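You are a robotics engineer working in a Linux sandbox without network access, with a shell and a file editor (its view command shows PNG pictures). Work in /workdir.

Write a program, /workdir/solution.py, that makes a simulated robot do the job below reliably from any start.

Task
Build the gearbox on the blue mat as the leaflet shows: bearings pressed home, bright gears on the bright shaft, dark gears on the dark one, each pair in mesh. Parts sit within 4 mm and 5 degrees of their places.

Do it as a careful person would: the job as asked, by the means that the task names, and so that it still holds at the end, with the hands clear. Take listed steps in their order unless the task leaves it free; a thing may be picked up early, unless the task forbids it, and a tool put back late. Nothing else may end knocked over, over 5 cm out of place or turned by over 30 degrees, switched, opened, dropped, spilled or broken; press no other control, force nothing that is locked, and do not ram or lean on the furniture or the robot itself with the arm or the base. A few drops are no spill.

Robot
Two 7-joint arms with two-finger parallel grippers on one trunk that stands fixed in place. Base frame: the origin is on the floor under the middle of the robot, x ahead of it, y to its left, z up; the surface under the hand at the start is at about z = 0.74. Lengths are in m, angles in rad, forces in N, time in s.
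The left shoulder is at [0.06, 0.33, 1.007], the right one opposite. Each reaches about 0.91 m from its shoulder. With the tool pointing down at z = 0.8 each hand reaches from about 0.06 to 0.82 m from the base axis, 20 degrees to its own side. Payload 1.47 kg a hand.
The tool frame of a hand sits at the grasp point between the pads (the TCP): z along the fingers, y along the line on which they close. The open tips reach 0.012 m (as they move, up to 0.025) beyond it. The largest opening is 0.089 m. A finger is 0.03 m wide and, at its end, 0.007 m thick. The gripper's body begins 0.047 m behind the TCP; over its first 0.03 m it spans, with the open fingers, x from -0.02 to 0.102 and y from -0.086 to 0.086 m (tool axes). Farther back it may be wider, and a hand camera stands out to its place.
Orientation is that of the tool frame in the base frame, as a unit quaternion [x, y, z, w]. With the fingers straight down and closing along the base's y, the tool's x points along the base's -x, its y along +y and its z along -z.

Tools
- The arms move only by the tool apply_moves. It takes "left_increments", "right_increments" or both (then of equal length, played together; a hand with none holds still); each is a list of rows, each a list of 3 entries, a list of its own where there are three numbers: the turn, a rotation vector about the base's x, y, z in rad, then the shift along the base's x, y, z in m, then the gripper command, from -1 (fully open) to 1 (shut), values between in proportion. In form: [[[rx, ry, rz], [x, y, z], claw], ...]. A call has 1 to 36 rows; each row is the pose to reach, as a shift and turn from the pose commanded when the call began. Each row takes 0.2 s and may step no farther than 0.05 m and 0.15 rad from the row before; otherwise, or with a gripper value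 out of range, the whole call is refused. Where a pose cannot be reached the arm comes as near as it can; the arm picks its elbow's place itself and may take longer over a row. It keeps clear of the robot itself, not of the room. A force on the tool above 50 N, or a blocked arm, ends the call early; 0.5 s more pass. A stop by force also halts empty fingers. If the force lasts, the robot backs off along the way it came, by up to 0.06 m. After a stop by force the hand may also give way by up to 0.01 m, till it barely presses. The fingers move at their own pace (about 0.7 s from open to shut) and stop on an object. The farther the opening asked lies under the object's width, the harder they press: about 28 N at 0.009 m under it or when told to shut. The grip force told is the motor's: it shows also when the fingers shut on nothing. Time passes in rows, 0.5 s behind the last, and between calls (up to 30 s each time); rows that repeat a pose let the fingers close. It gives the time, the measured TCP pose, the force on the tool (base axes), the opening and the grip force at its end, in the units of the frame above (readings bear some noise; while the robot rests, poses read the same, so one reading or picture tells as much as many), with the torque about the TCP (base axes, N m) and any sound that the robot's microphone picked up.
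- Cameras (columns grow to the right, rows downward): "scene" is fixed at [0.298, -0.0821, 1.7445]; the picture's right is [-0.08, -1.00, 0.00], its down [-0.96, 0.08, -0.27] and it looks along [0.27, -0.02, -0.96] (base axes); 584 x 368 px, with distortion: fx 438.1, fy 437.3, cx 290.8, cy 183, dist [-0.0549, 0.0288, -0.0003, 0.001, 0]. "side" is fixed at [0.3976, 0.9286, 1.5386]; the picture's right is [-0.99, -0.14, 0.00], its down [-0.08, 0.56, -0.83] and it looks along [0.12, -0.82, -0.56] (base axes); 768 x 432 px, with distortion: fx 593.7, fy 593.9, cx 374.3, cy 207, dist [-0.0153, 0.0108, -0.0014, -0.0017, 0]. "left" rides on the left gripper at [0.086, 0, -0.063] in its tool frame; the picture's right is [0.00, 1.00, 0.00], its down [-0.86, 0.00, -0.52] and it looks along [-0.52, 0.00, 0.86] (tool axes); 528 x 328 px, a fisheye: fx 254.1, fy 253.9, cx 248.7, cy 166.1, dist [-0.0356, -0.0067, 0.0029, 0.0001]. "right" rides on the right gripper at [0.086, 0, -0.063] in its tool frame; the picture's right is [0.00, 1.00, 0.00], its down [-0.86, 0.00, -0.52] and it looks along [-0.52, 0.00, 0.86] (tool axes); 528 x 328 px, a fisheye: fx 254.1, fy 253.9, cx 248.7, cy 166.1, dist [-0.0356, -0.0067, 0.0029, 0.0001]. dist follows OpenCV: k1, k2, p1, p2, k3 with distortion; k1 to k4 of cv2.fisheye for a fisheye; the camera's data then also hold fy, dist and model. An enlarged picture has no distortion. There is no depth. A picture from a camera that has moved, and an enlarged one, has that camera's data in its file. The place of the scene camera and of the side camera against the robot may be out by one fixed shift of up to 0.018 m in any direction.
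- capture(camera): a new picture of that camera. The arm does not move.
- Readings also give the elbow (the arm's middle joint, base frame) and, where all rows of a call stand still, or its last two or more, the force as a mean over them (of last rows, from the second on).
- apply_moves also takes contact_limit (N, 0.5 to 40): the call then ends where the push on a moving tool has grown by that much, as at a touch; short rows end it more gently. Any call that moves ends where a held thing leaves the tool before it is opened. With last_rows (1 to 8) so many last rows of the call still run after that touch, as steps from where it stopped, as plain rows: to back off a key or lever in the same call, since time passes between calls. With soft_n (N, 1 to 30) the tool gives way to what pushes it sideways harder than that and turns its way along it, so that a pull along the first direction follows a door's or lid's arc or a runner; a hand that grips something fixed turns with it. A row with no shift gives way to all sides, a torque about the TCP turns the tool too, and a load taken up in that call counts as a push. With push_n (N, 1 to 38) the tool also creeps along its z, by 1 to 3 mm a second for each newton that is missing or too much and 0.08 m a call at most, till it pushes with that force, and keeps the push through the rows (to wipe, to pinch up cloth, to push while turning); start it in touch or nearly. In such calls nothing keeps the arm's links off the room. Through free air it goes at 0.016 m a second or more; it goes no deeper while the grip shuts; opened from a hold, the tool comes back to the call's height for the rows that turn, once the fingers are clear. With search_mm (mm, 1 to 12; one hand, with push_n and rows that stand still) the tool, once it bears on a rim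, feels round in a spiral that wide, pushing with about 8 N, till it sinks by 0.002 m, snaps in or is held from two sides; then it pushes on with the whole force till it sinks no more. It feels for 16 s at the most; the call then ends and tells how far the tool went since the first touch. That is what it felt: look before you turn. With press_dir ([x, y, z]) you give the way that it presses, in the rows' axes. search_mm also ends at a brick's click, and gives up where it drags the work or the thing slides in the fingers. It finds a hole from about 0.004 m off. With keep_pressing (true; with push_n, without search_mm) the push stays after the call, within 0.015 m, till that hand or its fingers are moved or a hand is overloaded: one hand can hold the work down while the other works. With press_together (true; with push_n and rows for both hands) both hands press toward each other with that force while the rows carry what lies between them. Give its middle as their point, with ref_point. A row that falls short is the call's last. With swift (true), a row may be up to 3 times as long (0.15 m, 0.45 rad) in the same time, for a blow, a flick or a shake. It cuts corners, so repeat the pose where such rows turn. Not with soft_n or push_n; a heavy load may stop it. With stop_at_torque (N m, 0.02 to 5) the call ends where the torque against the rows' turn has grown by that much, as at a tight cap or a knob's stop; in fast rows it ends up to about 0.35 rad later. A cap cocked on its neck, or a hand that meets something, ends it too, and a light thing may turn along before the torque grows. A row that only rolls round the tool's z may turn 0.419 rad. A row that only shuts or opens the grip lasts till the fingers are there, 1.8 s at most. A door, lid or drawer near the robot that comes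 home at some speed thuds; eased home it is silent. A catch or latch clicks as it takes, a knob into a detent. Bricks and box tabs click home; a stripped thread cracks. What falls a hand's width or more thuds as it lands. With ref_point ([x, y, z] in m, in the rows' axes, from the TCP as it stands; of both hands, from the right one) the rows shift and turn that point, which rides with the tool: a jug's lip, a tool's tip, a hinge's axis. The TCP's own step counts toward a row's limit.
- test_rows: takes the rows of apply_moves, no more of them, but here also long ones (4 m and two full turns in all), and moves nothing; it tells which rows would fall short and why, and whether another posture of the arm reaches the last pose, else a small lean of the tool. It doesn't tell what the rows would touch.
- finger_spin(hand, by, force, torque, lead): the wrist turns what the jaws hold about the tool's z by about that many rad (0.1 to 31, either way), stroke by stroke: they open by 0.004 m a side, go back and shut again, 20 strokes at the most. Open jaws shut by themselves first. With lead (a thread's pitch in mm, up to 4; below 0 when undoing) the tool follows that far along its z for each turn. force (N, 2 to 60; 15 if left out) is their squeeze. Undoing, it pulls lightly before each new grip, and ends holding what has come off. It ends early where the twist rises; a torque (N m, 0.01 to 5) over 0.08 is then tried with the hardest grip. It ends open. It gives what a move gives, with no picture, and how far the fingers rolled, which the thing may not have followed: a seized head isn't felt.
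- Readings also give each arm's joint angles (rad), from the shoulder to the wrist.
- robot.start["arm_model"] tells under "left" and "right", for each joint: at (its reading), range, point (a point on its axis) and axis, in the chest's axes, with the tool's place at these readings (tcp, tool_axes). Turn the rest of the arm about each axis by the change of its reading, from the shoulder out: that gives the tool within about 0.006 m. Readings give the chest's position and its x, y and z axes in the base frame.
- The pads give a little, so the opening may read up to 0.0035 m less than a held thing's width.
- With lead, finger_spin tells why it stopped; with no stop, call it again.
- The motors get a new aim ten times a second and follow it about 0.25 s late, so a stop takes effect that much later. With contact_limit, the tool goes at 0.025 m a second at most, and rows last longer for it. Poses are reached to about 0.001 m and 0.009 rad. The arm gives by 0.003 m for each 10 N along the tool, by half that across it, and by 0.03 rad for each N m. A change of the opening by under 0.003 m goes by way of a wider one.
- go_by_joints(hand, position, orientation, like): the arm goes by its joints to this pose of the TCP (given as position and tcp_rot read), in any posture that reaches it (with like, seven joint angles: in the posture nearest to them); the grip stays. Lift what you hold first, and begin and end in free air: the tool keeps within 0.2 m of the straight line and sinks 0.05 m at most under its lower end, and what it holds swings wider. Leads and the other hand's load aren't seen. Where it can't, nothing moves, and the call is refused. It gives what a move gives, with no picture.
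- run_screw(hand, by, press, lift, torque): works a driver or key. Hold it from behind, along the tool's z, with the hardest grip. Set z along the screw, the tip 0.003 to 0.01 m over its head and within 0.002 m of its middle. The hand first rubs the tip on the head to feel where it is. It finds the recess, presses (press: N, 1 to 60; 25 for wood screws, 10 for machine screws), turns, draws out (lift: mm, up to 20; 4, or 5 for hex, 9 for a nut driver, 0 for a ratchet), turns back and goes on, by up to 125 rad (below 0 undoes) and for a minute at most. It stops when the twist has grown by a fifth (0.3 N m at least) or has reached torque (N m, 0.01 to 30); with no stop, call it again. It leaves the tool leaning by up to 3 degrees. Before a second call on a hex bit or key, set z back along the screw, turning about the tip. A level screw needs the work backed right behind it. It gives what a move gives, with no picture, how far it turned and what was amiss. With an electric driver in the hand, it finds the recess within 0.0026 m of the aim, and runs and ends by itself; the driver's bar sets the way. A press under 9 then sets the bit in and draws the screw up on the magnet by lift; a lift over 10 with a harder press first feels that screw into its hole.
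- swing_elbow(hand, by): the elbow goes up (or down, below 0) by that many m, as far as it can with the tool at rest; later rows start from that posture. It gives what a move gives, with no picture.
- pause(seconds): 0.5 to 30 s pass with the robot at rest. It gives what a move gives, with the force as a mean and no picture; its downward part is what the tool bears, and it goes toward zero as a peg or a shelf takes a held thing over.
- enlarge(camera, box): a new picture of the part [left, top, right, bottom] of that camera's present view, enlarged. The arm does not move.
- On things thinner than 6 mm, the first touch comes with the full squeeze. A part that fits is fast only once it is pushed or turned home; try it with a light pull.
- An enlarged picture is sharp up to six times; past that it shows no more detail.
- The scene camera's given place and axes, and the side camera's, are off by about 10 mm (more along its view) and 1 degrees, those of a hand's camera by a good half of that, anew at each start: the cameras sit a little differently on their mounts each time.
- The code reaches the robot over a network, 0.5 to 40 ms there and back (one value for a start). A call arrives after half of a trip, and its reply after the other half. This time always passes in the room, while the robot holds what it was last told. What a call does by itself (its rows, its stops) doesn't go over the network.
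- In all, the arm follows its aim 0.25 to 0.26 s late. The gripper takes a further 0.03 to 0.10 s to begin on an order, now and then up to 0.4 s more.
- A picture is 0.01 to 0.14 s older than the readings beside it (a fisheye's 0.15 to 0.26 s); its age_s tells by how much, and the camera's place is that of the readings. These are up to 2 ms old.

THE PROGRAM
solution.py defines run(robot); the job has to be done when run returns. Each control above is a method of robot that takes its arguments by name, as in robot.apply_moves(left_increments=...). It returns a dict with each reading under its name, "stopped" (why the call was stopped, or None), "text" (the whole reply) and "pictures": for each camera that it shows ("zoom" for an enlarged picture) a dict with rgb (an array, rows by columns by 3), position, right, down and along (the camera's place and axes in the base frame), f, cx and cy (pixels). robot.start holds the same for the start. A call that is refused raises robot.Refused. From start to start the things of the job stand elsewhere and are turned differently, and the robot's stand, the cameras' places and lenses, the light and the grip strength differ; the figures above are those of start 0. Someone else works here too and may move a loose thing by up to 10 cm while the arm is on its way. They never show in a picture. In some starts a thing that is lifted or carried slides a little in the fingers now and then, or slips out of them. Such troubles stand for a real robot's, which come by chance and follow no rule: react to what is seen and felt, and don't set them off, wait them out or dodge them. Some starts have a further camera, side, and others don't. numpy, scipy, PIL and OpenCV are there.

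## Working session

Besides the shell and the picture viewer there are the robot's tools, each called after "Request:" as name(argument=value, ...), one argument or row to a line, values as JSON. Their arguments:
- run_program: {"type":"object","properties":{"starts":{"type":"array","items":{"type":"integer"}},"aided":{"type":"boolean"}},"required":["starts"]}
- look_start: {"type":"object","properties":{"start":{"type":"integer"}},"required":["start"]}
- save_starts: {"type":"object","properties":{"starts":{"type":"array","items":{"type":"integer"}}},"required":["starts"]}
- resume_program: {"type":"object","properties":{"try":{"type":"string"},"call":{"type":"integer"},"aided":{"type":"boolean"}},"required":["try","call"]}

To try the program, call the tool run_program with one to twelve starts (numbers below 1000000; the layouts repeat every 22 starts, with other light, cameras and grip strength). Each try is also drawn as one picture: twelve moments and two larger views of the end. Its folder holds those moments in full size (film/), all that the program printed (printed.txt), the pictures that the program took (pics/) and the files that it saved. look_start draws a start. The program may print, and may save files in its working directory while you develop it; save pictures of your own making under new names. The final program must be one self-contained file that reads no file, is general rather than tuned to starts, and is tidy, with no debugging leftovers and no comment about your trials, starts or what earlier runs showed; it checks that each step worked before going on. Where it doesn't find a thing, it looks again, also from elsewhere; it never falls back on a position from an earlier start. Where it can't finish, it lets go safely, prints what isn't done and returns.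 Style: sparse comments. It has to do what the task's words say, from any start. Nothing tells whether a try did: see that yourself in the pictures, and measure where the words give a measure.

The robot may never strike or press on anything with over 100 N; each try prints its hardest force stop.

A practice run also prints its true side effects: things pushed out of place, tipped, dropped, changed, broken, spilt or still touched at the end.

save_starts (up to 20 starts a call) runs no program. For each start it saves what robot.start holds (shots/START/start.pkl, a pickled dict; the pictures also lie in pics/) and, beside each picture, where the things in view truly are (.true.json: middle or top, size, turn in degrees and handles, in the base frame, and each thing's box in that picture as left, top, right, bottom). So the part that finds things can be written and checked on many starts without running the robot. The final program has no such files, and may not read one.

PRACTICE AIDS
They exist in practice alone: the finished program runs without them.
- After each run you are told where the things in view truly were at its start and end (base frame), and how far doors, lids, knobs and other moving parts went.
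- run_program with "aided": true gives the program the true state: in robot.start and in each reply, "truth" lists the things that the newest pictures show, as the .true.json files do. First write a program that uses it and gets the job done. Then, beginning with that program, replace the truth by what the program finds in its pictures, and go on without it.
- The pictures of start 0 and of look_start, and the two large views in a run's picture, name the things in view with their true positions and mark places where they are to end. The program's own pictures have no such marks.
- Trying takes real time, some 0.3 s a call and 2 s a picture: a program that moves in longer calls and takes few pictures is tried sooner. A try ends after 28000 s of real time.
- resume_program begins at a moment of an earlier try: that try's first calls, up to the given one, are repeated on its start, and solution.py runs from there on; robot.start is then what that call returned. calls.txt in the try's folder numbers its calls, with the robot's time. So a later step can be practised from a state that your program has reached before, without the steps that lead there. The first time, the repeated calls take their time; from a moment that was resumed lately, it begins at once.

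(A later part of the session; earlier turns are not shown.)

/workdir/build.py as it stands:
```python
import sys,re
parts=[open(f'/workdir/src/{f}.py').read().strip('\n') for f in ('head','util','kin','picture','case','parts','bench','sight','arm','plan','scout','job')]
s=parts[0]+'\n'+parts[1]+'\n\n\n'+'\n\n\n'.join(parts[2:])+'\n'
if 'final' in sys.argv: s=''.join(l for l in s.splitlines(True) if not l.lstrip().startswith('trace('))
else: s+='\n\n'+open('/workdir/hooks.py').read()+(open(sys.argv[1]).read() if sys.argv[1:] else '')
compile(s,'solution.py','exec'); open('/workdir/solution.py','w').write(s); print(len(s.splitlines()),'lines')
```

```bash
cd /workdir; cat src/sight.py
```

```text
PLAN_STEP = 0.0008
LEAST_TINTS = {"red": (0.07, -0.033, -0.037), "seal": (0.036, -0.016, -0.02), "gold": (0.036, 0.014, -0.05),
               "green": (-0.04, 0.05, -0.01), "blue": (-0.06, -0.012, 0.072)}


def ways(shifts=(), turns=()):
    """The freedoms of a fit: shifts and turns, each as large as is to be expected."""
    return np.array([(*shift, 0, 0, 0) for shift in shifts] + [(0, 0, 0, *turn) for turn in turns])


def ways_on_table(part):
    return ways(0.003 * np.eye(3)[:2], [] if part.upright else [0.06 * UP])


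def ways_in_space(part):
    return ways(0.004 * np.eye(3), 0.1 * frame_of(part.axis).T[:2])


def peaks(score, count):
    cells = np.argwhere((score == cv2.dilate(score, np.ones((9, 9)))) & (score > 0.15))
    return sorted(map(tuple, cells), key=lambda cell: -score[cell])[:count]


def ramp(value, low, high):
    return float(np.clip((value - low) / (high - low), 0, 1))


def colour_match(colour, samples):
    levels, tints = samples[:2].mean(1), samples / (samples.sum(1, keepdims=True) + 1e-6) - 1 / 3
    if colour not in LEAST_TINTS:
        shade = ramp(levels.min(), 0.62, 0.8) if colour == "steel" else ramp(levels[0], 0.82, 0.7) * ramp(levels[0], 0.25, 0.35)
        return shade * ramp(norm(tints).max(), 0.05, 0.03)
    least = np.array(LEAST_TINTS[colour])
    amounts = tints @ least / (least @ least)
    ends = ramp(amounts[2] / max(amounts[:2].min(), 1e-6), 1, 0.7) if len(amounts) > 2 else ramp(levels[0], 0.45, 0.6)
    return ramp(amounts[:2].min(), 0.4, 0.9) * ramp(unit(tints[:2].mean(0)) @ unit(least), 0.86, 0.95) * ends


def tooth_match(part, picture):
    teeth = part.kind.teeth
    colours = picture.sample(picture.smooth, picture.project(part.ring(0.9 * teeth, 9.5, 8 * teeth)[0]))
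    power = (abs(np.fft.rfft(colours, axis=0) / len(colours)) ** 2).sum(1)
    return min(1.0, 0.4 + 1.2 * math.sqrt(power[teeth] / (power[8:teeth + 8].sum() + 0.005)))


def paint_match(part, picture):
    """From 0 to 1: how well the colour of the face or the flank is the kind's; None if the picture doesn't show it."""
    kind, sight = part.kind, unit(picture.eye - part.centre)
    if not kind.long and sight @ part.axis < 0:
        part = part.flipped()
    matches = []
    if sight @ part.axis > 0.4:
        matches.append(colour_match(kind.colour, np.array([picture.colour(part.ring(*ring)[0]) for ring in kind.paint])))
    if kind is DARK_SHAFT or (not part.upright and (kind.slender or kind is COLLAR)):
        line, across = segment(part.at(0.3 * kind.height), part.at(0.8 * kind.height), 20)[0], unit(np.cross(part.axis, sight))
        for side in (-0.6, 0, 0.6) if kind.colour == "steel" else (0,):
            out = kind.holds[0][0] * MM * (side * across + math.sqrt(1 - side ** 2) * np.cross(across, part.axis))
            matches.append(colour_match(kind.colour, picture.colour(line + out)[None]))
    return max(matches, default=None)


def colour_score(part, pictures):
    toothed = part.kind.teeth and part.upright
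    matches = [(paint_match(part, picture), picture) for picture in pictures]
    return np.mean([paint * (tooth_match(part, picture) if toothed else 1) for paint, picture in matches if paint is not None] or [0.6])


def seen_outline(bench, part, picture, known=None, close=False):
    """The part's edges that the picture shows; None if too few."""
    points, tangents, sides = part.outline(picture.eye, close)
    shown = (sides >= 0) & picture.shows(picture.project(points)) & picture.past_fingers(points)
    if not shown.any() or (part.upright and not picture.shows(picture.project(part.at(part.kind.height)))):
        return None
    shown[shown] = ~bench.hidden(points[shown], picture.eye, known)
    return (points[shown], tangents[shown], sides[shown]) if shown.sum() > (0.55 if part.upright else 0.35) * (sides >= 0).sum() else None


def fit_shape(bench, part, pictures, freedoms, known=None, span=0.0, close=False):
    """The part moved till its edges lie on those of the pictures, with a score from 0 to 1 for each that shows it; or None."""
    seen = {picture: seen_outline(bench, part, picture, known, close) for picture in pictures}
    pictures = [picture for picture in pictures if seen[picture] is not None]
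    if not pictures:
        return None
    centre, start = part.centre, np.zeros(6)

    def outline(amounts, picture):
        change, (points, tangents, _) = start + amounts @ freedoms, seen[picture]
        turn = turn_of(change[3:])
        return centre + change[:3] + (points - centre) @ turn.T, tangents @ turn.T

    if span:
        shifts = square_grid(0, span, 0.0008).reshape(-1, 3)[:, :2] @ unit(freedoms[:2, :3])
        points, tangents, _ = seen[pictures[0]]
        start[:3] = shifts[pictures[0].edge_support(points[::2] + shifts[:, None], tangents[::2], 0.0009).mean(1).argmax()]
    scale = pictures[0].focus[0] / norm(pictures[0].eye - centre)
    widths = (0.001, 0.0006) if len(freedoms) < 3 else (0.002, 0.0012, 0.0007)
    reaches = [max(1.5, width * scale) for width in widths + (0.0003,) * close]
    amounts = fit_edges(pictures, outline, np.zeros(len(freedoms)), np.ones(len(freedoms)), reaches)
    sights = []
    for picture in pictures:
        support, sides = picture.edge_support(*outline(amounts, picture), 0.0007), seen[picture][2]
        weakest = min([support[sides == side].mean() for side in range(4) if (sides == side).sum() > 5] + [1])
        sights.append((max((support.mean() + weakest) / 2 if part.kind.slender and not part.upright else support.mean(), 0), picture.eye))
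    change = start + amounts @ freedoms
    return replace(part.moved(change[:3], change[3:]), sights=tuple(sights))


def sighted(bench, part, pictures, freedoms, known=None, span=0.0):
    """As fit_shape, the scores also weighed by colour and teeth."""
    part = fit_shape(bench, part, pictures, freedoms, known, span)
    if part is not None:
        showing = [picture for picture in pictures if any(np.array_equal(picture.eye, eye) for _, eye in part.sights)]
        paint = colour_score(part, showing)
        part.sights = tuple((score * paint, eye) for score, eye in part.sights)
    return part


def fair_sight(part, picture):
    sight = picture.eye - part.centre
    return norm(sight) < 0.52 and unit(sight)[2] > 0.6


def clashes(part, other):
    balls = part.balls()
    return (other.gap(balls[:, :3]) - balls[:, 3]).min() < -0.005 or part.gap(other.centre) < -0.002


# ---- parts that stand on the table

def standing_guesses(bench, picture, kinds):
    middle = at_height(picture.middle(), bench.case.pose[2])
    cells = square_grid(middle, min(0.2, 0.7 * norm(middle - picture.eye) * picture.size[0] / picture.focus[0]), PLAN_STEP)
    support = cv2.resize(bench.support(cells[1::3, 1::3]), cells.shape[:2], interpolation=cv2.INTER_NEAREST)
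    feet, fields, guesses = cells + np.nan_to_num(support)[..., None] * MM * UP, {}, []
    for kind in kinds:
        if kind in (BRIGHT_SHAFT, DARK_SHAFT, SPINDLE):
            guesses += bench.rack_places(kind)
        if kind in (BRIGHT_SHAFT, DARK_SHAFT):
            continue
        level = kind.marks[0][1]
        if round(level / 3) not in fields:
            fields[round(level / 3)] = picture.plan_edges(feet + level * MM * UP)
        rings = joined([circle(0, radius * MM, 64) for radius, height in kind.marks if abs(height - level) < 2])
        score = match(fields[round(level / 3)], *rings, PLAN_STEP) * np.isfinite(support)
        guesses += [Part(kind, feet[cell].copy(), UP) for cell in peaks(score, 16 if kind.slender else 4)]
    return guesses


def recheck(bench, picture):
    """Corrects the known standing parts by a picture, and forgets those that it shows are not there."""
    for part in sorted((each for each in bench.loose if each.upright), key=lambda each: each.score):
        found = sighted(bench, part, [picture], ways_on_table(part), part, 0.004) if fair_sight(part, picture) else None
        if found is None:
            continue
        if found.score < (0.15 if part.sure else 0.24):
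            bench.loose.remove(part)
            continue
        if norm(picture.eye - part.centre) < 1.2 * min(norm(eye - part.centre) for _, eye in part.sights) + 0.05:
            part.foot, part.axis = found.foot, found.axis
        part.sights += found.sights


def discover(bench, picture, kinds):
    """Adds the standing parts that a picture shows, in place of weaker ones at the same spot."""
    found = []
    for guess in standing_guesses(bench, picture, kinds):
        rivals = [part for part in bench.loose if clashes(guess, part)]
        if any(part.sights[-1][0] > 0.6 or (part.kind == guess.kind and norm(part.foot - guess.foot) < 0.002) for part in rivals):
            continue
        if fair_sight(guess, picture) and paint_match(guess, picture) > 0.15:
            found.append(sighted(bench, guess, [picture], ways_on_table(guess), next(iter(rivals), None), 0.007 * guess.kind.long))
    for part in sorted((each for each in found if each and each.score > 0.33), key=lambda each: -each.score):
        rivals = [other for other in bench.loose if clashes(part, other)]
        if all(part.score > other.score + 0.1 * other.sure for other in rivals) and not any(clashes(part, other) for other in bench.fitted):
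            has_room = part.kind.long or bench.fixture_gap(part.skin()).min() > -0.004
            if has_room and (rivals or seen_outline(bench, part, picture) is not None):
                bench.loose = [other for other in bench.loose if other not in rivals] + [part]


# ---- parts that lie anyhow

def aspects(kind):
    """Axes, in a camera's frame, for all the ways that a kind can look."""
    reach, axes = max(kind.height / 2, kind.radius), []
    for tilt in (0.6, 0.9, 1.15, 1.57) if kind.slender else (0.2, 0.55, 0.8, 1.0, 1.2, 1.45):
        count = min(math.ceil(2 * reach * math.sin(tilt)), 72 if kind.slender else 20)
        axes += list(heading(around(count)) * math.sin(tilt) - math.cos(tilt) * UP)
    return np.array(axes)


def in_sight(bench, guess, picture, known=None):
    near = guess.centre + 0.015 * unit(picture.eye - guess.centre)
    return fair_sight(guess, picture) and picture.shows(picture.project(near), 10) and not bench.hidden(near[None], picture.eye, known)[0]


def fallen_guesses(bench, picture, kind, count=6):
    """Poses in which the picture may show the part; their depth and their slope toward the eye are rough."""
    middle, axes, stride = picture.middle() - picture.eye, aspects(kind), 3 if kind.long else 2
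    view, pixel = frame_of(unit(middle)), 0.0007 / norm(middle)
    angles = square_grid(0, math.atan(0.55 * picture.size[0] / picture.focus[0]), pixel)
    rays = (angles * np.sinc(norm(angles) / math.pi)[..., None] + np.cos(norm(angles))[..., None] * UP) @ view.T
    field, pad = picture.plan_edges(picture.eye + rays, True), 130
    maps = [np.maximum(field @ way - 0.6 * norm(field), 0) for way in doubled(heading(around(12) / 2)).astype(np.float32)]
    maps = np.array([cv2.GaussianBlur(cv2.dilate(each, np.ones((3, 3))), (0, 0), 0.5 * stride) for each in maps]) / 0.4
    maps = np.pad(maps - 0.8 * cv2.GaussianBlur(maps.mean(0), (0, 0), 4), ((0, 0), (pad, pad), (pad, pad)))
    points, tangents, sides = (values[:, ::2] for values in Part(kind, -axes * kind.height / 2 * MM, axes).outline(-0.3 * UP))
    channels = np.round(np.arctan2(-tangents[..., 1], tangents[..., 0]) / math.pi * 12).astype(int) % 12
    busy = cv2.GaussianBlur(norm(field), (0, 0), kind.radius)[::stride, ::stride] > 0.03
    found = []
    for distance in norm(middle) * 0.93 ** np.arange(-3, 7):
        centres, likely = picture.eye + distance * rays[::stride, ::stride], busy.copy()
        likely[busy] = abs(bench.solid_gap(centres[busy]) - 0.01) < 0.019
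        cells = np.ravel_multi_index(stride * np.argwhere(likely).T + pad, maps.shape[1:])
        steps = np.clip(np.round(points[..., :2] / distance / pixel).astype(int), -pad, pad)
        offsets = steps @ [maps.shape[2], 1] + channels * maps[0].size
        scores = []
        for offset, side in zip(offsets, sides):
            members = (side[side >= 0, None] == np.unique(side[side >= 0])).astype(np.float32)
            means = maps.ravel()[cells[:, None] + offset[side >= 0]] @ (members / members.sum(0))
            scores.append(0.75 * means.mean(1) + 0.25 * means.min(1))
        best, which = np.zeros(busy.shape), np.zeros(busy.shape, int)
        best[likely], which[likely] = np.max(scores, 0), np.argmax(scores, 0)
        for cell in peaks(best, 2 * count):
            axis = view @ frame_of(unit(centres[cell] - picture.eye) @ view) @ axes[which[cell]]
            guess = Part(kind, centres[cell] - axis * kind.height / 2 * MM, axis)
            if in_sight(bench, guess, picture):
                found.append((best[cell] * (0.3 + colour_score(guess, [picture])), guess))
    guesses = []
    for _, guess in sorted(found, key=lambda each: -each[0]):
        if all(norm(unit(guess.centre - picture.eye) - unit(other.centre - picture.eye)) > 0.025 for other in guesses):
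            guesses.append(guess)
    return guesses[:count]


def best_pose(part, pictures, changes):
    """Of these changes (shift, turn) to a part's pose, the one whose edges the pictures bear out best."""
    moved, total, count = part.moved(changes[:, :3], changes[:, 3:]), 0, 0
    for picture in pictures:
        points, tangents, sides = (values[:, ::3] for values in moved.outline(picture.eye))
        shown = (sides >= 0) & picture.shows(picture.project(points)) & picture.past_fingers(points)
        total, count = total + (picture.edge_support(points, tangents, crisp=True) * shown).sum(1), count + shown.sum(1) + 8
    return replace(moved, foot=moved.foot[(total / count).argmax()], axis=moved.axis[(total / count).argmax()])


def lattice(*spans):
    """All sums of one step out of each span; a span is a change and the multiples of it."""
    changes, multiples = zip(*spans)
    return sum(np.multiply.outer(steps, change) for change, steps in zip(changes, np.meshgrid(*multiples))).reshape(-1, 6)


def free_fit(bench, guess, pictures, known):
    kind, ray = guess.kind, unit(guess.centre - pictures[0].eye)
    depth, slope = ways([ray], [unit(np.cross(guess.axis, ray))])
    depths, slopes = np.arange(-0.03, 0.031, 0.003), np.arange(-1.7, 1.71, 0.1 if kind.long else 0.2)
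    part = best_pose(guess, pictures, lattice((depth, depths), (slope, slopes)))
    scatter = np.random.default_rng(0).normal(size=(250, 5)) * [1, 1, 1, *[1 if kind.long else 2.5] * 2]
    scatter[0] = 0
    for size in (0.5, 0.35, 0.2):
        part = best_pose(part, pictures, size * scatter @ ways_in_space(part))
        if kind.long:
            part = best_pose(part, pictures, lattice((ways([part.axis])[0], np.arange(-0.024, 0.025, 0.0008))))
    part = fit_shape(bench, part if kind.long or part.axis[2] > 0 else part.flipped(), pictures, ways_in_space(part), known)
    return part and sighted(bench, part, pictures, ways_in_space(part), known)


def level_fits(bench, part, pictures, known):
    """The part standing or lying on the level that it is nearest to."""
    tilt = 0 if part.upright else part.kind.lying_tilt
    axis = math.sin(tilt) * unit(part.axis * [1, 1, 0]) + math.cos(tilt) * UP
    for level in {0, np.nan_to_num(bench.support(part.centre[None])[0])}:
        centre = at_height(part.centre, bench.case.pose[2] + level * MM + part.kind.ride(tilt))
        if abs(centre[2] - part.centre[2]) < 0.006:
            guess = Part(part.kind, centre - axis * part.kind.height / 2 * MM, axis)
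            yield sighted(bench, guess, pictures, ways_on_table(guess), known, 0.003)


def placed_in_space(bench, guess, pictures, known=None):
    """A rough guess fitted to all the pictures that show it; None unless it rests on something."""
    pictures = [each for each in pictures if in_sight(bench, guess, each, known)][:4]
    if len(pictures) < 2:
        return None
    fits = [free_fit(bench, start, pictures, known) for start in (guess, guess.flipped())[:1 + guess.kind.long]]
    fits.append(sighted(bench, guess, pictures, ways_in_space(guess), known))
    free = max(filter(None, fits), key=lambda fit: fit.score, default=None)
    if free is None:
        return None
    fits = [(0.05 + fit.score, fit) for fit in level_fits(bench, free, pictures, known) if fit] + [(free.score, free)]
    deepest = 0.012 if bench.in_case(free.centre) else 0.005
    fits = [(score, fit) for score, fit in fits
            if bench.solid_gap(fit.skin(), known).min() > -deepest and bench.footing_gap(fit.skin(), known).min() < 0.005]
    return max(fits, key=lambda each: each[0])[1] if fits else None


def newness(bench, part, earlier):
    """The part with its scores lowered by as much as earlier pictures show of it: then it is only a feature of the fixtures."""
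    skin = part.skin()
    if min(bench.fixture_gap(skin).min(), bench.room_gap(skin).min()) > 0.004 and not bench.in_case(part.centre):
        return part
    fits = [fit_shape(bench, part, [picture], 0.3 * ways_in_space(part)) for picture in earlier if in_sight(bench, part, picture)]
    shown = np.mean([fit.score for fit in fits if fit] or [0])
    return replace(part, sights=tuple((score - shown, eye) for score, eye in part.sights))


# ---- a part in the fingers, and in the case

def ways_in_fingers(rotation):
    x, y, z = rotation.T
    return ways([0.002 * x, 0.002 * z, 0.001 * y], [0.03 * y])


def slipped_pose(bench, load, picture):
    """Of all the ways that a part can have slid and swung between the pads, the one that the picture bears out best."""
    position, rotation = picture.tool()
    closing, fits = rotation[:, 1], []
    lever = load.centre - load.at(np.clip((position + 0.02 * rotation[:, 2] - load.foot) @ load.axis / MM, 0, load.kind.height))
    ahead, down, swing = ways([np.cross(closing, UP), -UP], [closing])
    for first in np.arange(-1.8, 1.8, 0.4):
        angles = first + np.arange(0, 0.4, 0.033 if load.kind.long else 0.08)
        changes = lattice((ahead, np.arange(-0.005, 0.0051, 0.001)), (down, np.arange(-0.004, 0.0131, 0.001)), (swing, angles))
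        changes[:, :3] += turn_of(changes[:, 3:]) @ lever - lever
        fits.append(fit_shape(bench, best_pose(load, [picture], changes), [picture], ways_in_fingers(rotation)))
    return max(filter(None, fits), key=lambda fit: fit.score, default=None)


def case_offset(bench, picture, place, load=None, guess=None):
    """How far this place of the case lies from where it is thought to be, as seen in this one picture."""
    guess = np.median(bench.lifts) * UP if guess is None else guess
    points, tangents = bench.case.lay(*joined(rim_holes()))
    shown = picture.shows(picture.project(points), 8) & picture.past_fingers(points) & ~bench.hidden(points, picture.eye)
    if load is not None:
        shown &= load.gap(sight_lines(points, picture.eye)).min(1) > 0.001
    if shown.sum() < 30:
        return guess

    def holes(change, _):
        return points[shown] + change[:3] + change[3] * np.cross(UP, points[shown] - place), tangents[shown]

    change = fit_edges([picture], holes, np.append(guess, 0), np.array([0.001, 0.001, 0.0005, 0.008]), (6, 3, 2))
    support = picture.edge_support(*holes(change, picture), 0.0005).mean()
    trace("case offset", change * 1e3, shown.sum(), support)
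    if support < 0.5 or norm(change[:3]) > 0.003:
        return guess
    bench.lifts.append(change[2])
    return change[:3]


def seen_above(bench, home, picture, most):
    """The part as the picture shows it at its place or up to most above; None if it doesn't."""
    offset, fits = case_offset(bench, picture, home.foot), []
    known = next((part for part in bench.fitted if norm(part.foot - home.foot) < 1e-6), None)
    for high in np.arange(0, most, 0.002):
        fit = fit_shape(bench, home.moved(offset + high * UP), [picture], ways([0.004 * UP, *0.0002 * np.eye(3)[:2]]), known)
        if fit:
            fits.append((fit.score - 0.05 * (high > 0) - 2 * high, fit.moved(-offset)))
    score, best = max(fits, key=lambda each: each[0], default=(0, None))
    trace("above", best, best and (best.foot - home.foot) * 1e3)
    return best if score > 0.3 and best.foot[2] > home.foot[2] - 0.002 else None


class Coverage:
    """How well the pictures of a search have shown each place of the table."""

    def __init__(self, bench, focus):
        cells = square_grid(bench.mat.spot((-100, 50)), 0.46, 0.02)
        heights, (x, y, _) = bench.support(cells), bench.mat.local(cells)
        if focus is not None:
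            heights[bench.in_case(cells)] = RIM
        self.bench, self.pictures = bench, []
        self.cells = cells + (np.nan_to_num(heights)[..., None] + 14) * MM * UP
        self.interest = np.isfinite(heights) * np.clip(1.2 + (MAT_HALF[0] + x) / 180, 0, 1) * np.clip(1 + (MAT_HALF[1] - y) / 120, 0, 1)
        if focus is not None:
            self.interest *= 0.1 + np.exp(-(norm((cells - focus)[..., :2]) / 0.15) ** 2)
        self.unseen = np.ones(heights.shape)

    @property
    def open_share(self):
        return (self.interest * self.unseen).sum() / self.interest.sum()

    def covers(self, point):
        return norm((self.cells[self.interest > 0] - point)[:, :2]).min() < 0.1

    def add(self, picture):
        self.pictures.append(picture)
        sight = picture.eye - self.cells
        shown = (self.interest > 0) & (norm(sight) < 0.5) & (unit(sight)[..., 2] > 0.65) & picture.past_fingers(self.cells)
        shown &= picture.shows(picture.project(self.cells), 30) & picture.shows(picture.project(self.cells + 0.05 * UP), 10)
        shown[shown] = ~self.bench.hidden(self.cells[shown], picture.eye)
        self.unseen[shown] *= np.where(self.bench.in_case(self.cells[shown]), 0.6, 0.15)

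    def next_target(self, near, blur):
        gain = cv2.GaussianBlur(self.interest * self.unseen ** 2, (0, 0), blur) * (self.interest > 0)
        target = self.cells[np.unravel_index((gain / (1 + norm(self.cells - near))).argmax(), gain.shape)]
        self.unseen *= 1 - 0.6 * np.exp(-(norm(self.cells - target) / 0.07) ** 2)
        return target
```

```bash
cd /workdir; cat src/scout.py; cat hooks.py; cat tmp/x_res.py
```

```text
PARKS = {"left": (np.array([0.3, 0.45, 1.05]), hand_rotation(1.0)), "right": (np.array([0.36, -0.27, 1.03]), hand_rotation(3.5))}
OVERVIEWS = ((0.5, -0.25, 6.0), (0.5, 0.05, 0.2), (0.4, -0.1, 0.3), (0.55, -0.1, 3.0), (0.5, -0.2, 1.6))


def tried_at(tries, part):
    return [rotation for other, rotation in tries if other.kind == part.kind and norm(other.centre - part.centre) < 0.008]


class Scout:
    """Finds the things on the bench with the hand cameras, and keeps track of them."""

    def __init__(self, robot):
        self.bench = Bench()
        self.right, self.left = Arm(robot, "right", self.bench), Arm(robot, "left", self.bench)
        self.right.other, self.left.other = self.left, self.right
        self.wanted = list(KIT)
        self.recent = []  # pictures that the next search can start from
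        self.earlier = []  # pictures of the fixtures with nothing fallen on them
        self.lost, self.last_seen = set(), {}
        self.failures, self.drags = [], []  # the part and the hand's rotation of each grip that failed, and of each drag
        self.examined = None
        self.searches_left = 0

    def park(self, arm):
        if not arm.parked:
            arm.travel(*PARKS[arm.side])
            arm.parked = True

    def use(self, arm):
        self.park(arm.other)
        if not arm.calibrated:
            self.calibrate(arm)
        return arm

    def calibrate(self, arm):
        bench, pictures = self.bench, []
        arm.set_opening(0.0)
        for _ in range(8):
            picture = arm.view(bench.case.spot((15, -2), RIM + 3), 0.13, 0.28, [each.eye for each in pictures])
            pictures += [picture] if picture else []
            if len(pictures) >= (4 if arm is self.right else 3):
                case, fits = calibrate(pictures, bench.case)
                trace("calibrated", arm.side, case.pose * 1e3, fits, arm.camera.mount * 1e3)
                pictures = [each for each, count in zip(pictures, fits) if count >= 6]
                if len(pictures) == len(fits):
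                    arm.calibrated = True
                    if arm is self.right:
                        bench.set_case(case)
                        self.recent = pictures
                    return
        raise Trouble(f"the {arm.side} camera could not be matched to the case")

    def survey(self):
        bench, arm, pictures, best = self.bench, self.right, [], (0, None)
        self.park(self.left)
        arm.set_opening(0.0)
        for x, y, yaw in OVERVIEWS:
            arm.travel(np.array([x, y, 1.12]), hand_rotation(yaw, 0.1))
            pictures.append(arm.picture())
            if best[0] < 0.35:
                found = locate(pictures[-1:], rim_outline(), np.array([0.62, -0.1, TABLE]), 0.4, 0.002, around(90))
                best = max(best, found, key=lambda fit: fit[0])
            if len(pictures) > 1 and best[0] > 0.35:
                break
        if best[0] < 0.25:
            raise Trouble("the case was not found")
        bench.set_case(best[1])
        self.calibrate(arm)
        bench.mat = settle(pictures, mat_outline(), bench.mat, (6, 4, 2))
        bench.leaflet = settle(pictures, leaflet_outline(), bench.leaflet, (8, 5, 3, 2))
        _, rack = locate(pictures, rack_outline(), bench.mat.pose, 0.4, 0.002, around(90))
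        bench.rack = settle(pictures, rack_outline(), rack, (2, 1.5))
        picture = arm.view(bench.rack.spot((0, 0), 28), 0.14, 0.36)
        if picture:
            bench.rack = settle([picture], rack_outline(), bench.rack, (6, 3, 2))
            self.recent.append(picture)
        trace("bench", best[0], _, (bench.mat.pose - bench.case.pose) * 1e3, (bench.leaflet.pose - bench.case.pose) * 1e3, bench.rack.pose * 1e3)
        for picture in self.recent:
            self.observe(picture)
        pictures = self.recent
        self.search(self.wanted, most_views=30)
        self.earlier = pictures
        self.lost.clear()
        bench.surveyed = True

    def failed_at(self, part):
        return tried_at(self.failures, part)

    def usable(self, kind):
        return [part for part in self.bench.loose if part.kind == kind and part.sure and len(self.failed_at(part)) < 4]

    def missing(self, kinds):
        return [kind for kind in dict.fromkeys(kinds) if len(self.usable(kind)) < kinds.count(kind)]

    def lose(self, part):
        self.bench.loose = [other for other in self.bench.loose if other is not part]
        self.lost.add(part.kind)
        self.last_seen[part.kind] = part.centre

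    def observe(self, picture):
        before = [part for part in self.bench.loose if part.sure]
        recheck(self.bench, picture)
        discover(self.bench, picture, list(dict.fromkeys(self.wanted)))
        for part in before:
            if part not in self.bench.loose:
                self.lose(part)
        lacking = self.missing(self.wanted)
        self.bench.loose = [part for part in self.bench.loose if part.sure or part.kind in lacking or len(part.sights) < 3]
        trace("loose", self.bench)

    def look(self, target, radius, distance, unlike=(), without=None):
        """A picture of target from whichever hand gets there, or None."""
        near_right = self.right.kinematics.in_reach(target, hand_rotation(around(16), 0.6)).any()
        arms = (self.right, self.left) if near_right else (self.left, self.right)
        for arm, farther in itertools.product(arms, (0, 0.07)):
            if arm.kinematics.in_reach(target + (distance - 0.1) * UP, hand_rotation(around(16), 0.5)).any():
                try:
                    if picture := self.use(arm).view(target, radius, distance + farther, unlike, without):
                        return picture
                except Trouble as trouble:
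                    print(f"While looking: {trouble}.")
        return None

    def look_at(self, part):
        unlike = [] if part.sure else [eye for _, eye in part.sights]
        target = part.at(part.kind.height * (0.6 if part.kind.long else 1) + 1)
        return self.look(target, 0.095, 0.23 + 0.0004 * part.kind.height, unlike, part)

    def examine(self, part):
        """The part's pose in space by close pictures from several sides; None if they don't bear it out."""
        pictures = []
        for _ in range(3):
            picture = self.look(part.centre, 0.045 + 0.0004 * part.kind.height, 0.22, [each.eye for each in pictures], part)
            pictures += [picture] if picture else []
        fits = [sighted(self.bench, part, pictures, ways_on_table(part), part, 0.003), placed_in_space(self.bench, part, pictures, part)]
        self.examined = max(filter(None, fits), key=lambda fit: fit.score + 0.03 * (fit.axis[2] == 1), default=None)
        trace("examined", part, "->", *fits)
        return self.examined

    def outdone(self, part):
        """Whether something that is known better takes up its room."""
        better = [other for other in self.bench.loose if other.sure and other.score > part.score]
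        return any(clashes(part, other) for other in better + self.bench.fitted)

    def take_in(self, part):
        if not self.outdone(part):
            self.bench.loose = [other for other in self.bench.loose if not clashes(part, other)] + [part]

    def search(self, kinds, focus=None, most_views=40):
        """Looks over the table, first round focus, till all of these kinds are found, standing or fallen."""
        bench, coverage = self.bench, Coverage(self.bench, focus)
        doubted, combed, suspects, rejected = [], [], [], []
        for picture in self.recent:
            coverage.add(picture)
        self.recent = []
        for view in range(most_views):
            lacking = self.missing(kinds)
            if not lacking:
                return True
            wide = focus is None and coverage.open_share > 0.08
            doubts = [part for part in bench.loose if part.kind in lacking and not part.sure and doubted.count(part) < 2]
            trace("search", view, coverage.open_share, [kind.name for kind in lacking], len(doubts))
            if focus is not None and view < 2:
                picture = self.look(at_height(focus, TABLE + 0.02), 0.16, 0.31, [each.eye for each in coverage.pictures[-1:]])
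            elif doubts and (focus is not None or coverage.open_share < 0.2 or len(doubts) >= len(lacking)):
                doubted.append(max(doubts, key=lambda part: part.score))
                picture = self.look_at(doubted[-1])
            elif not wide and (suspect := self.next_suspect(lacking, coverage, combed, suspects)):
                found = self.examine(suspect) and newness(bench, self.examined, self.earlier)
                if found and found.score > 0.33:
                    self.take_in(found)
                elif found:
                    rejected.append(found)
                continue
            else:
                target = coverage.next_target(self.right.position, 3.5 if wide else 2)
                unlike = [each.eye for each in coverage.pictures if norm(each.middle() - target) < 0.1]
                picture = self.look(target, 0.2 if wide else 0.14, 0.37 if wide else 0.3, unlike)
            if picture:
                self.observe(picture)
                coverage.add(picture)
        for part in sorted(rejected, key=lambda each: -each.score):
            if part.kind in self.missing(kinds) and part.score > 0.2 and not self.failed_at(part):
                self.take_in(part)
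        self.recent = coverage.pictures[-12:]
        return not self.missing(kinds)

    def next_suspect(self, kinds, coverage, combed, suspects):
        """The likeliest fallen part in the pictures that has not been examined; suspects holds [part, examined]."""
        bench = self.bench
        bench.loose = [part for part in bench.loose if part.sure]

        def best():
            fresh = [entry for entry in suspects if entry[0].kind in kinds
                     and not any(done and clashes(entry[0], other) for other, done in suspects)]
            return max(fresh, key=lambda entry: entry[0].score, default=None)

        for picture in reversed(coverage.pictures):
            if picture not in combed and (best() is None or best()[0].score < 0.35):
                combed.append(picture)
                pictures = [picture] + [each for each in reversed(coverage.pictures) if each is not picture]
                fits = [placed_in_space(bench, guess, pictures) for kind in kinds for guess in fallen_guesses(bench, picture, kind)]
                fits = [newness(bench, fit, self.earlier) for fit in fits if fit and fit.score > 0.17 and coverage.covers(fit.centre)]
                suspects += [[fit, False] for fit in fits if not self.outdone(fit)]
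                trace("combed", *sorted(filter(None, fits), key=lambda fit: -fit.score)[:3])
        entry = best()
        if entry is None or entry[0].score < (0.26 if coverage.open_share > 0.1 else 0.17):
            return None
        entry[1] = True
        return entry[0]

    def find_lost(self):
        """Finds again what has gone from its spot, so that the hands keep clear of it."""
        for kind in [kind for kind in dict.fromkeys(self.wanted) if kind in self.lost]:
            self.search([kind] * self.wanted.count(kind), self.last_seen[kind], 12)
        self.lost.clear()

    def fresh_part(self, kind, near):
        """A part of that kind, just looked at."""
        for _ in range(6):
            if not self.usable(kind) and not self.search([kind], self.last_seen.get(kind)):
                self.searches_left, self.failures = self.searches_left - 1, []
                raise Trouble("it was not found")
            part = min(self.usable(kind),
                       key=lambda each: norm(each.foot - near) - each.score / 2 + len(self.failed_at(each)) - each.upright)
            if part is self.examined:
                return part
            if part.axis[2] == 1 and (picture := self.look_at(part)):
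                self.observe(picture)
                self.recent = [picture]
            if part not in self.bench.loose:
                continue
            if part.axis[2] == 1 and not self.failed_at(part) and (kind.slender or part.sights[-1][0] > 0.5):
                return part
            found = self.examine(part)
            if found and found.score > 0.2:
                self.bench.loose[self.bench.loose.index(part)] = found
                return found
            self.lose(part)
        raise Trouble("it did not stay where it was seen")
import builtins, pickle, traceback
_log=open('log.txt','w'); _t0=time.time(); _S={'t':0,'n':0,'pics':0}
np.set_printoptions(precision=2,suppress=True,linewidth=250)
def _short(g): return g.kind.name.replace('bright','b').replace('dark','d').replace(' gear','').replace(' ','')+('' if g.upright else '~')
def _fmt(a):
    if isinstance(a,Part): return f"{_short(a)}@{(a.centre*1e3).round(1)}"+('' if a.axis[2]>0.999 else f"ax{a.axis}")+(f" s{a.score:.2f}x{len(a.sights)}" if a.sights else '')
    if isinstance(a,Bench): return ' '.join(f"{_short(g)}({g.centre[0]*1e3:.0f},{g.centre[1]*1e3:.0f}){g.score:.2f}{'' if g.sure else '?'}" for g in a.loose)
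    if isinstance(a,Stroke): return f"[c{a.cost:.1f} yaw{math.atan2(-a.rotation[1,0],-a.rotation[0,0])%6.283:.2f} p{math.asin(-a.rotation[2,0]):.2f} o{a.opening*1e3:.0f} d{a.drop*1e3:.1f}]"
    if isinstance(a,Plan): return f"{a.arm.side} c{a.cost:.1f} {_fmt(a.pick)} {_fmt(a.place)} held{(a.pick.held.foot*1e3).round()} p{pitch_of(a.pick.held):.2f} out{(a.way_out[:2]*1e3).round()} to {(a.place.target.foot*1e3).round()} t{math.acos(a.place.target.axis[2]):.2f}"
    if isinstance(a,(float,np.floating)): return f"{a:.2f}"
    return str(a).replace('\n',' | ')
def trace(*a): builtins.print(f"{_S['t']:.0f}s #{_S['n']} p{_S['pics']}",*map(_fmt,a),file=_log,flush=True)
def print(*a): trace('PRINT',*a); builtins.print(*a)
class _Robot:
    def __init__(s,r): s._r=r; s.start=r.start; s.Refused=r.Refused
    def __getattr__(s,name):
        f=getattr(s._r,name)
        def g(**k):
            r=f(**k); _S['n']+=1; _S['t']=r.get('time',_S['t'])
            if name in('capture','enlarge'): _S['pics']+=1
            _S['truth']=r.get('truth')
            h=[l for l in r.get('text','').splitlines() if l.startswith('heard')]
            if h or (r.get('stopped') and 'contact_limit' not in k): trace('  >',name,(r.get('stopped') or '')[:110],h)
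            return r
        return g
_pic=Arm.picture
def _picture(s,*a,**k):
    p=_pic(s,*a,**k); b=s.bench
    pickle.dump(dict(jpg=cv2.imencode('.png',p.rgb)[1],position=p.place,right=p.axes[0],down=p.axes[1],along=p.axes[2],f=p.focus[0],fy=p.focus[1],cx=p.centre[0]+.5,cy=p.centre[1]+.5,model='fisheye' if p.fisheye is not None else None,dist=p.fisheye,
      opening=p.opening,arm=s.side,mount=s.camera.mount,grey=s.camera.grey,frames=[f and f.pose for f in(b.case,b.mat,b.leaflet,b.rack)],loose=[(g.kind.name,g.foot,g.axis,g.sights) for g in b.loose],fitted=[(g.kind.name,g.foot,g.axis,()) for g in b.fitted],held=s.held and (s.held.kind.name,s.held.foot,s.held.axis,()),n=_S['n'],truth=_S.get('truth')),_pk); _pk.flush()
    T=_S.get('truth'); T=T.get('things',T) if isinstance(T,dict) else T
    if T and s.held:
        try:
            c=s.load().centre; t=min(T,key=lambda t:norm(t['centre']-c))
            if 0.002<norm(t['centre']-c)<0.03: trace('  truth',t['name'],(t['centre']-c)@s.rotation*1e3,'tilt',t.get('tilt'))
        except Exception as e: trace('truth?',repr(e),str(T)[:300])
    return p
Arm.picture=_picture; _pk=open('pics.pkl','wb')
_run=run
def run(robot):
    try: _run(_Robot(robot))
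    except Exception: trace('EXC',traceback.format_exc()); builtins.print(traceback.format_exc()[-600:])
    trace('END real',time.time()-_t0,'cpu',time.process_time(),'MB',__import__('resource').getrusage(0).ru_maxrss//1000)
def restore(robot,name,p,cls=None):
    """dev: a Job in the state of picture p of an earlier run"""
    f=open(f'/workdir/runs/{name}/pics.pkl','rb'); E=[pickle.load(f) for _ in range(p)]; e=E[-1]; K={k.name:k for k in KIT}
    st=pickle.load(open(f'/workdir/shots/{int(name.split("start")[1])%22}/start.pkl','rb'))
    r=_Robot(robot); r.start=dict(robot.start); r.start.setdefault('arm_model',st['arm_model'])
    for k in('chest position','chest axes'): r.start.setdefault(k,st[k])
    r.start['pictures']={s:robot.capture(camera=s)['pictures'][s] for s in('left','right')}
    job=(cls or Job)(r); b=job.bench; mk=lambda t:Part(K[t[0]],t[1],t[2],t[3])
    b.case,b.mat,b.leaflet,b.rack=[Frame(x) for x in e['frames']]; b.loose=[mk(t) for t in e['loose']]; b.fitted=[mk(t) for t in e['fitted']]; b.surveyed=True
    for arm in(job.right,job.left):
        own=[x for x in E if x['arm']==arm.side]
        if own: arm.camera.mount,arm.camera.grey,arm.calibrated=own[-1]['mount'],own[-1]['grey'],True
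        arm.opening=min(float(arm.read('grip_width')),FULL_OPENING)
    arm=getattr(job,e['arm'])
    if e['held']:
        arm.held=mk(e['held']); arm.width=2*arm.held.kind.holds[0][0]*MM; arm.opening=max(arm.width-0.01,0)
        arm.held_look=job.load_look(arm,arm.held)[0]
    job.todo=job.todo[len(b.fitted):]; job.wanted=[s.kind for s in job.todo]; job.left.parked=True
    return job
def run(robot):
    try:
        job=restore(robot,'fake_start2211',1); job.earlier=[Picture(d,job.right.camera) for d in pickle.load(open('/workdir/runs/fake_start2211/earlier.pkl','rb'))]
        job.let_go=Part(job.todo[0].kind,job.right.position-0.02*UP,UP); job.lose(job.let_go)
        job.fit(job.todo[0])
    except Exception: trace('EXC',traceback.format_exc()); builtins.print(traceback.format_exc()[-600:])
```

```bash
cd /workdir; python build.py final; cp solution.py final_1310.py; ls runs | tail -30; for s in 1115 1114; do echo == $s; grep -n -E "STEP|pressed|above|PRINT|heard|lowered|case offset" runs/040_start$s/log.txt | head -70 | cut -c1-200; done
```

```text
2330 lines
035_start20
035_start21
035_start3
036_start106
036_start11
036_start20
036_start21
036_start3
037_start1101
037_start1102
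037_start1103
037_start1106
037_start1107
037_start1108
037_start1118
038_start2200
038_start2204
038_start2205
038_start2209
038_start2210
038_start2211
038_start2212
039_start2211
040_start1109
040_start1110
040_start1113
040_start1114
040_start1115
040_start1116
fake_start2211
== 1115
25:92s #39 p17 STEP bearing 0
33:120s #53 p20 PRINT The bearing: dropped on purpose.
34:121s #54 p20 STEP bearing 1
45:150s #73 p26 case offset [ 0.17  0.69  0.48 -1.83] 114 0.95
46:153s #74 p26 lowered False 0.00 [ 1.51  1.71 -3.7 ] [-1.35  1.8   1.84]
47:157s #77 p27 case offset [ 0.06  0.5   0.2  -2.17] 137 0.98
48:157s #77 p27 above bearing@[654.8 -81.2 781.1] s0.72x1 [ 0.38 -1.07  3.88]
49:160s #80 p28 case offset [ 0.15  0.38  0.57 -0.65] 168 0.95
50:165s #82 p28 pressed -6.13 [ 0.6 -0.1  2.6] 
51:168s #84 p29 case offset [ 0.11  0.18  0.3  -0.6 ] 168 0.95
52:168s #84 p29 above bearing@[654.3 -80.5 777.8] s0.71x1 [-0.06 -0.41  0.53]
53:169s #86 p30 case offset [ 0.27  0.2   0.5  -0.92] 168 0.95
54:174s #88 p30 pressed -2.69 [-2.3 -1.7  8.3] 
55:177s #90 p31 case offset [ 0.16  0.03  0.42 -0.29] 168 0.94
56:177s #90 p31 above bearing@[654.4 -80.6 777.7] s0.72x1 [-0.01 -0.43  0.49]
57:177s #90 p31 STEP bearing 0
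65:208s #104 p34   > apply_moves  ['heard: thud']
66:210s #106 p34 PRINT The bearing: dropped on purpose.
67:211s #107 p34 STEP bearing 1
78:245s #130 p40 case offset [0.1  0.22 0.48 0.18] 156 0.92
79:248s #131 p40 lowered False 0.00 [-1.03  0.02 -3.5 ] [ 1.96 -0.19  1.19]
80:251s #134 p41 case offset [ 0.17  0.35  0.2  -0.61] 168 0.96
81:251s #134 p41 above bearing@[ 653.9 -119.9  778. ] s0.80x1 [-0.8  -0.08  0.71]
82:254s #137 p42 case offset [ 0.25  0.23  0.37 -0.95] 168 0.94
83:259s #139 p42 pressed -2.86 [-2.8 -0.9  9.4] heard: thud
84:262s #141 p43 case offset [ 0.15  0.3   0.29 -1.19] 160 0.93
85:262s #141 p43 above bearing@[ 653.9 -120.   777.9] s0.81x1 [-0.79 -0.09  0.65]
86:263s #143 p44 case offset [ 0.36  0.39  0.42 -1.07] 168 0.93
87:268s #145 p44 pressed -3.01 [-4.9 -2.4 10.3] heard: thud
88:271s #147 p45 case offset [ 0.1   0.35  0.23 -0.77] 164 0.94
89:271s #147 p45 above bearing@[ 654.  -119.7  778.3] s0.82x1 [-0.74  0.15  1.06]
90:273s #149 p46 case offset [ 0.49  0.42  1.04 -1.15] 168 0.93
91:278s #151 p46 pressed -3.31 [-5.6 -1.5 10. ] heard: thud
92:280s #153 p47 case offset [ 0.13  0.26  0.03 -1.27] 168 0.94
93:280s #153 p47 above bearing@[ 654.  -119.8  778.3] s0.82x1 [-0.73  0.07  1.07]
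94:280s #153 p47 PRINT The bearing: it does not sit down.
95:280s #153 p47 STEP bearing 2
98:283s #155 p48 PRINT The bearing: there is no room to take hold of it.
99:283s #155 p48 STEP bearing 3
103:306s #163 p52 PRINT The bearing: there is no room to take hold of it.
104:306s #163 p52 STEP bearing 4
197:653s #232 p83 PRINT The bearing: it was not found.
198:653s #232 p83 STEP bearing 5
201:664s #238 p86 PRINT The bearing: there is no room to take hold of it.
202:664s #238 p86 STEP bearing 6
204:664s #238 p86 PRINT The bearing: there is no room to take hold of it.
205:664s #238 p86 STEP bearing 7
389:1231s #358 p141 PRINT The bearing: it was not found.
390:1231s #358 p141 PRINT FAILED the bearing could not be fitted
392:1231s #358 p141 STEP bright shaft 0
402:1258s #375 p146 case offset [ 0.08 -0.19  0.33  0.33] 192 0.94
403:1260s #376 p146 lowered False 0.00 [-0.44  0.11  1.66] [-1.98 -1.19  1.39]
404:1264s #379 p147 case offset [0.33 0.15 0.21 0.55] 240 0.97
405:1264s #379 p147 above bshaft@[654.2 -80.5 813.9] s0.69x1 [-0.22 -0.36  0.67]
406:1264s #379 p147 STEP spindle 0
414:1296s #398 p150   > apply_moves  ['heard: thud']
415:1298s #400 p150 PRINT The spindle: dropped on purpose.
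416:1298s #401 p150 STEP spindle 1
417:1300s #403 p151 case offset [-1.07 -0.52 -0.01  0.48] 144 0.93
418:1300s #403 p151 above spindle@[ 682.2 -159.   800.8] s0.13x1 [-0.3  -0.18  7.56]
419:1305s #405 p152 case offset [-0.29  0.17 -0.03  0.06] 192 0.97
420:1305s #405 p152 above spindle@[ 682.7 -158.7  797.1] s0.05x1 [0.28 0.13 3.83]
421:1307s #407 p153 case offset [-0.22  0.06 -0.06  0.86] 176 0.96
422:1307s #407 p153 above spindle@[ 682.9 -159.6  794. ] s0.12x1 [ 0.4  -0.82  0.71]
423:1307s #407 p153 PRINT The spindle: it is not at its place.
424:1307s #407 p153 STEP spindle 2
439:1387s #440 p164 lowered True 2.77 [ 0.65  0.64 -0.25] [-0.65  0.24 -0.44]
440:1391s #442 p164 STEP spindle 3
450:1432s #468 p172 case offset [-0.96 -0.12  0.29 -3.78] 120 0.49
451:1435s #469 p172 lowered False 0.00 [-1.95  1.1  -0.84] [-2.59 -0.8   1.27]
== 1114
22:96s #39 p16 STEP bearing 0
30:143s #54 p19 PRINT The bearing: dropped on purpose.
31:144s #55 p19 STEP bearing 1
32:145s #57 p20 case offset [-0.18 -0.03 -0.16 -0.4 ] 155 0.98
33:145s #57 p20 above bearing@[ 604.8 -129.3  777.4] s0.25x1 [-0.14  0.1   0.41]
34:150s #59 p21 case offset [ 0.14  0.   -0.07 -0.62] 168 0.95
35:150s #59 p21 above bearing@[ 604.8 -129.2  775.5] s0.10x1 [-0.11  0.16 -1.47]
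36:153s #61 p22 case offset [-0.   -0.31 -0.19 -0.13] 216 0.91
37:153s #61 p22 above bearing@[ 605.  -129.5  777.6] s0.02x1 [ 0.06 -0.12  0.59]
38:153s #61 p22 PRINT The bearing: it is not at its place.
39:153s #61 p22 STEP bearing 2
56:237s #91 p33 lowered True 1.77 [ 0.48 -0.16 -1.  ] [-0.76  0.16  1.2 ]
57:241s #93 p33 STEP bearing 3
65:267s #106 p36 PRINT The bearing: the right arm was stopped on its way: stopped (right hand): the held thing left the tool; the commanded pose is now the measured one.
66:267s #107 p36 STEP bearing 4
82:360s #135 p48 PRINT The bearing: the fingers did not close on it.
83:362s #136 p48 STEP bearing 5
92:417s #154 p54 PRINT The bearing: it sits badly in the fingers.
96:427s #163 p56 lowered True 11.90 [ 0.13 -0.39  0.07] [ 0.88 -0.09  1.12]
97:430s #165 p56 STEP bearing 6
105:460s #181 p61 case offset [ 0.13 -0.12  0.13 -0.57] 144 0.96
106:462s #182 p61 lowered True 2.61 [-0.15 -0.17 -0.8 ] [-0.8  -0.28  1.89]
108:463s #185 p63 case offset [-0.16  0.06  0.45 -0.6 ] 134 0.96
109:466s #186 p63 lowered False 0.00 [ 1.06 -2.05 -2.8 ] [-0.81  0.4   3.29]
110:469s #189 p64 case offset [-0.18  0.05  0.06 -0.34] 143 0.98
111:469s #189 p64 above bearing@[ 605.1 -129.2  777.2] s0.86x1 [0.13 0.14 0.19]
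112:472s #192 p65 case offset [ 0.07 -0.21  0.21 -0.68] 156 0.98
113:477s #194 p65 pressed -2.29 [-4.6 -1.1 10.3] 
114:480s #196 p66 case offset [-0.18  0.31  0.37 -0.49] 158 0.98
115:480s #196 p66 above bearing@[ 605.1 -129.3  777.1] s0.84x1 [0.12 0.1  0.08]
116:481s #198 p67 case offset [-0.14 -0.14  0.22 -0.49] 156 0.97
117:486s #200 p67 pressed -1.98 [-4.9 -2.4 11.3] 
118:489s #202 p68 case offset [ 0.03 -0.11  0.17  0.07] 156 0.97
119:489s #202 p68 above bearing@[ 605.1 -129.2  777.2] s0.83x1 [0.16 0.18 0.17]
120:489s #202 p68 STEP bearing 0
128:511s #219 p73 case offset [ 0.1   0.29  0.43 -0.27] 120 0.96
129:514s #220 p73 lowered False 0.00 [ 0.34 -0.12 -0.1 ] [-1.5   0.2   2.09]
130:517s #223 p74 case offset [ 0.07 -0.05 -0.02 -0.48] 120 0.98
131:517s #223 p74 above bearing@[ 604.8 -168.9  777.3] s0.82x1 [-0.22  0.18  0.34]
132:520s #226 p75 case offset [-0.3   0.08  0.27 -0.69] 132 0.98
133:525s #228 p75 pressed -2.55 [-2.8 -0.4 10.2] 
134:528s #230 p76 case offset [-0.06  0.04  0.03 -0.81] 132 0.98
135:528s #230 p76 above bearing@[ 604.8 -168.9  777.3] s0.82x1 [-0.2   0.21  0.34]
136:529s #232 p77 case offset [-0.02  0.02  0.18 -0.67] 132 0.98
137:534s #234 p77 pressed -2.35 [-3.2 -1.3  8.7] 
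138:537s #236 p78 case offset [ 0.05  0.25 -0.06 -0.54] 134 0.98
139:537s #236 p78 above bearing@[ 604.8 -168.9  777.2] s0.82x1 [-0.2   0.18  0.18]
140:537s #236 p78 STEP bright shaft 0
148:559s #251 p81 PRINT The bright shaft: dropped on purpose.
149:559s #252 p81 STEP bright shaft 1
184:734s #284 p97 PRINT The bright shaft: there is no room to take hold of it.
185:734s #284 p97 STEP bright shaft 2
187:734s #284 p97 PRINT The bright shaft: there is no room to take hold of it.
188:734s #284 p97 STEP bright shaft 3
290:1192s #343 p125 PRINT The bright shaft: it was not found.
291:1192s #343 p125 STEP bright shaft 4
393:1616s #413 p155 PRINT The bright shaft: it was not found.
394:1616s #413 p155 PRINT FAILED the bright shaft could not be fitted
396:1616s #413 p155 STEP dark shaft 0
404:1638s #430 p160 case offset [-0.15  0.19 -0.05 -0.66] 174 0.93
405:1641s #431 p160 lowered False 0.00 [ 0.32 -0.02 -1.1 ] [-0.39 -0.71  1.9 ]
406:1645s #434 p161 case offset [-0.19  0.21 -0.34  0.88] 201 0.87
407:1645s #434 p161 above dshaft@[ 605.2 -168.9  807.7] s0.49x1 [ 0.26  0.2  -0.33]
408:1645s #434 p161 STEP spindle 0
417:1671s #453 p166 case offset [-0.4   0.24  0.21 -0.66] 149 0.92
418:1674s #454 p166 lowered False 0.00 [-0.11 -0.84 -1.5 ] [-0.31 -0.77  2.35]
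419:1680s #457 p167 case offset [-0.24  0.47 -0.36 -0.92] 192 0.92
420:1680s #457 p167 above spindle@[ 632.2 -208.4  793.1] s0.76x1 [-0.25 -0.19  0.07]
421:1680s #457 p167 STEP dark red gear 0
429:1710s #477 p172 case offset [-0.11  0.35 -0.2   0.53] 168 0.91
```

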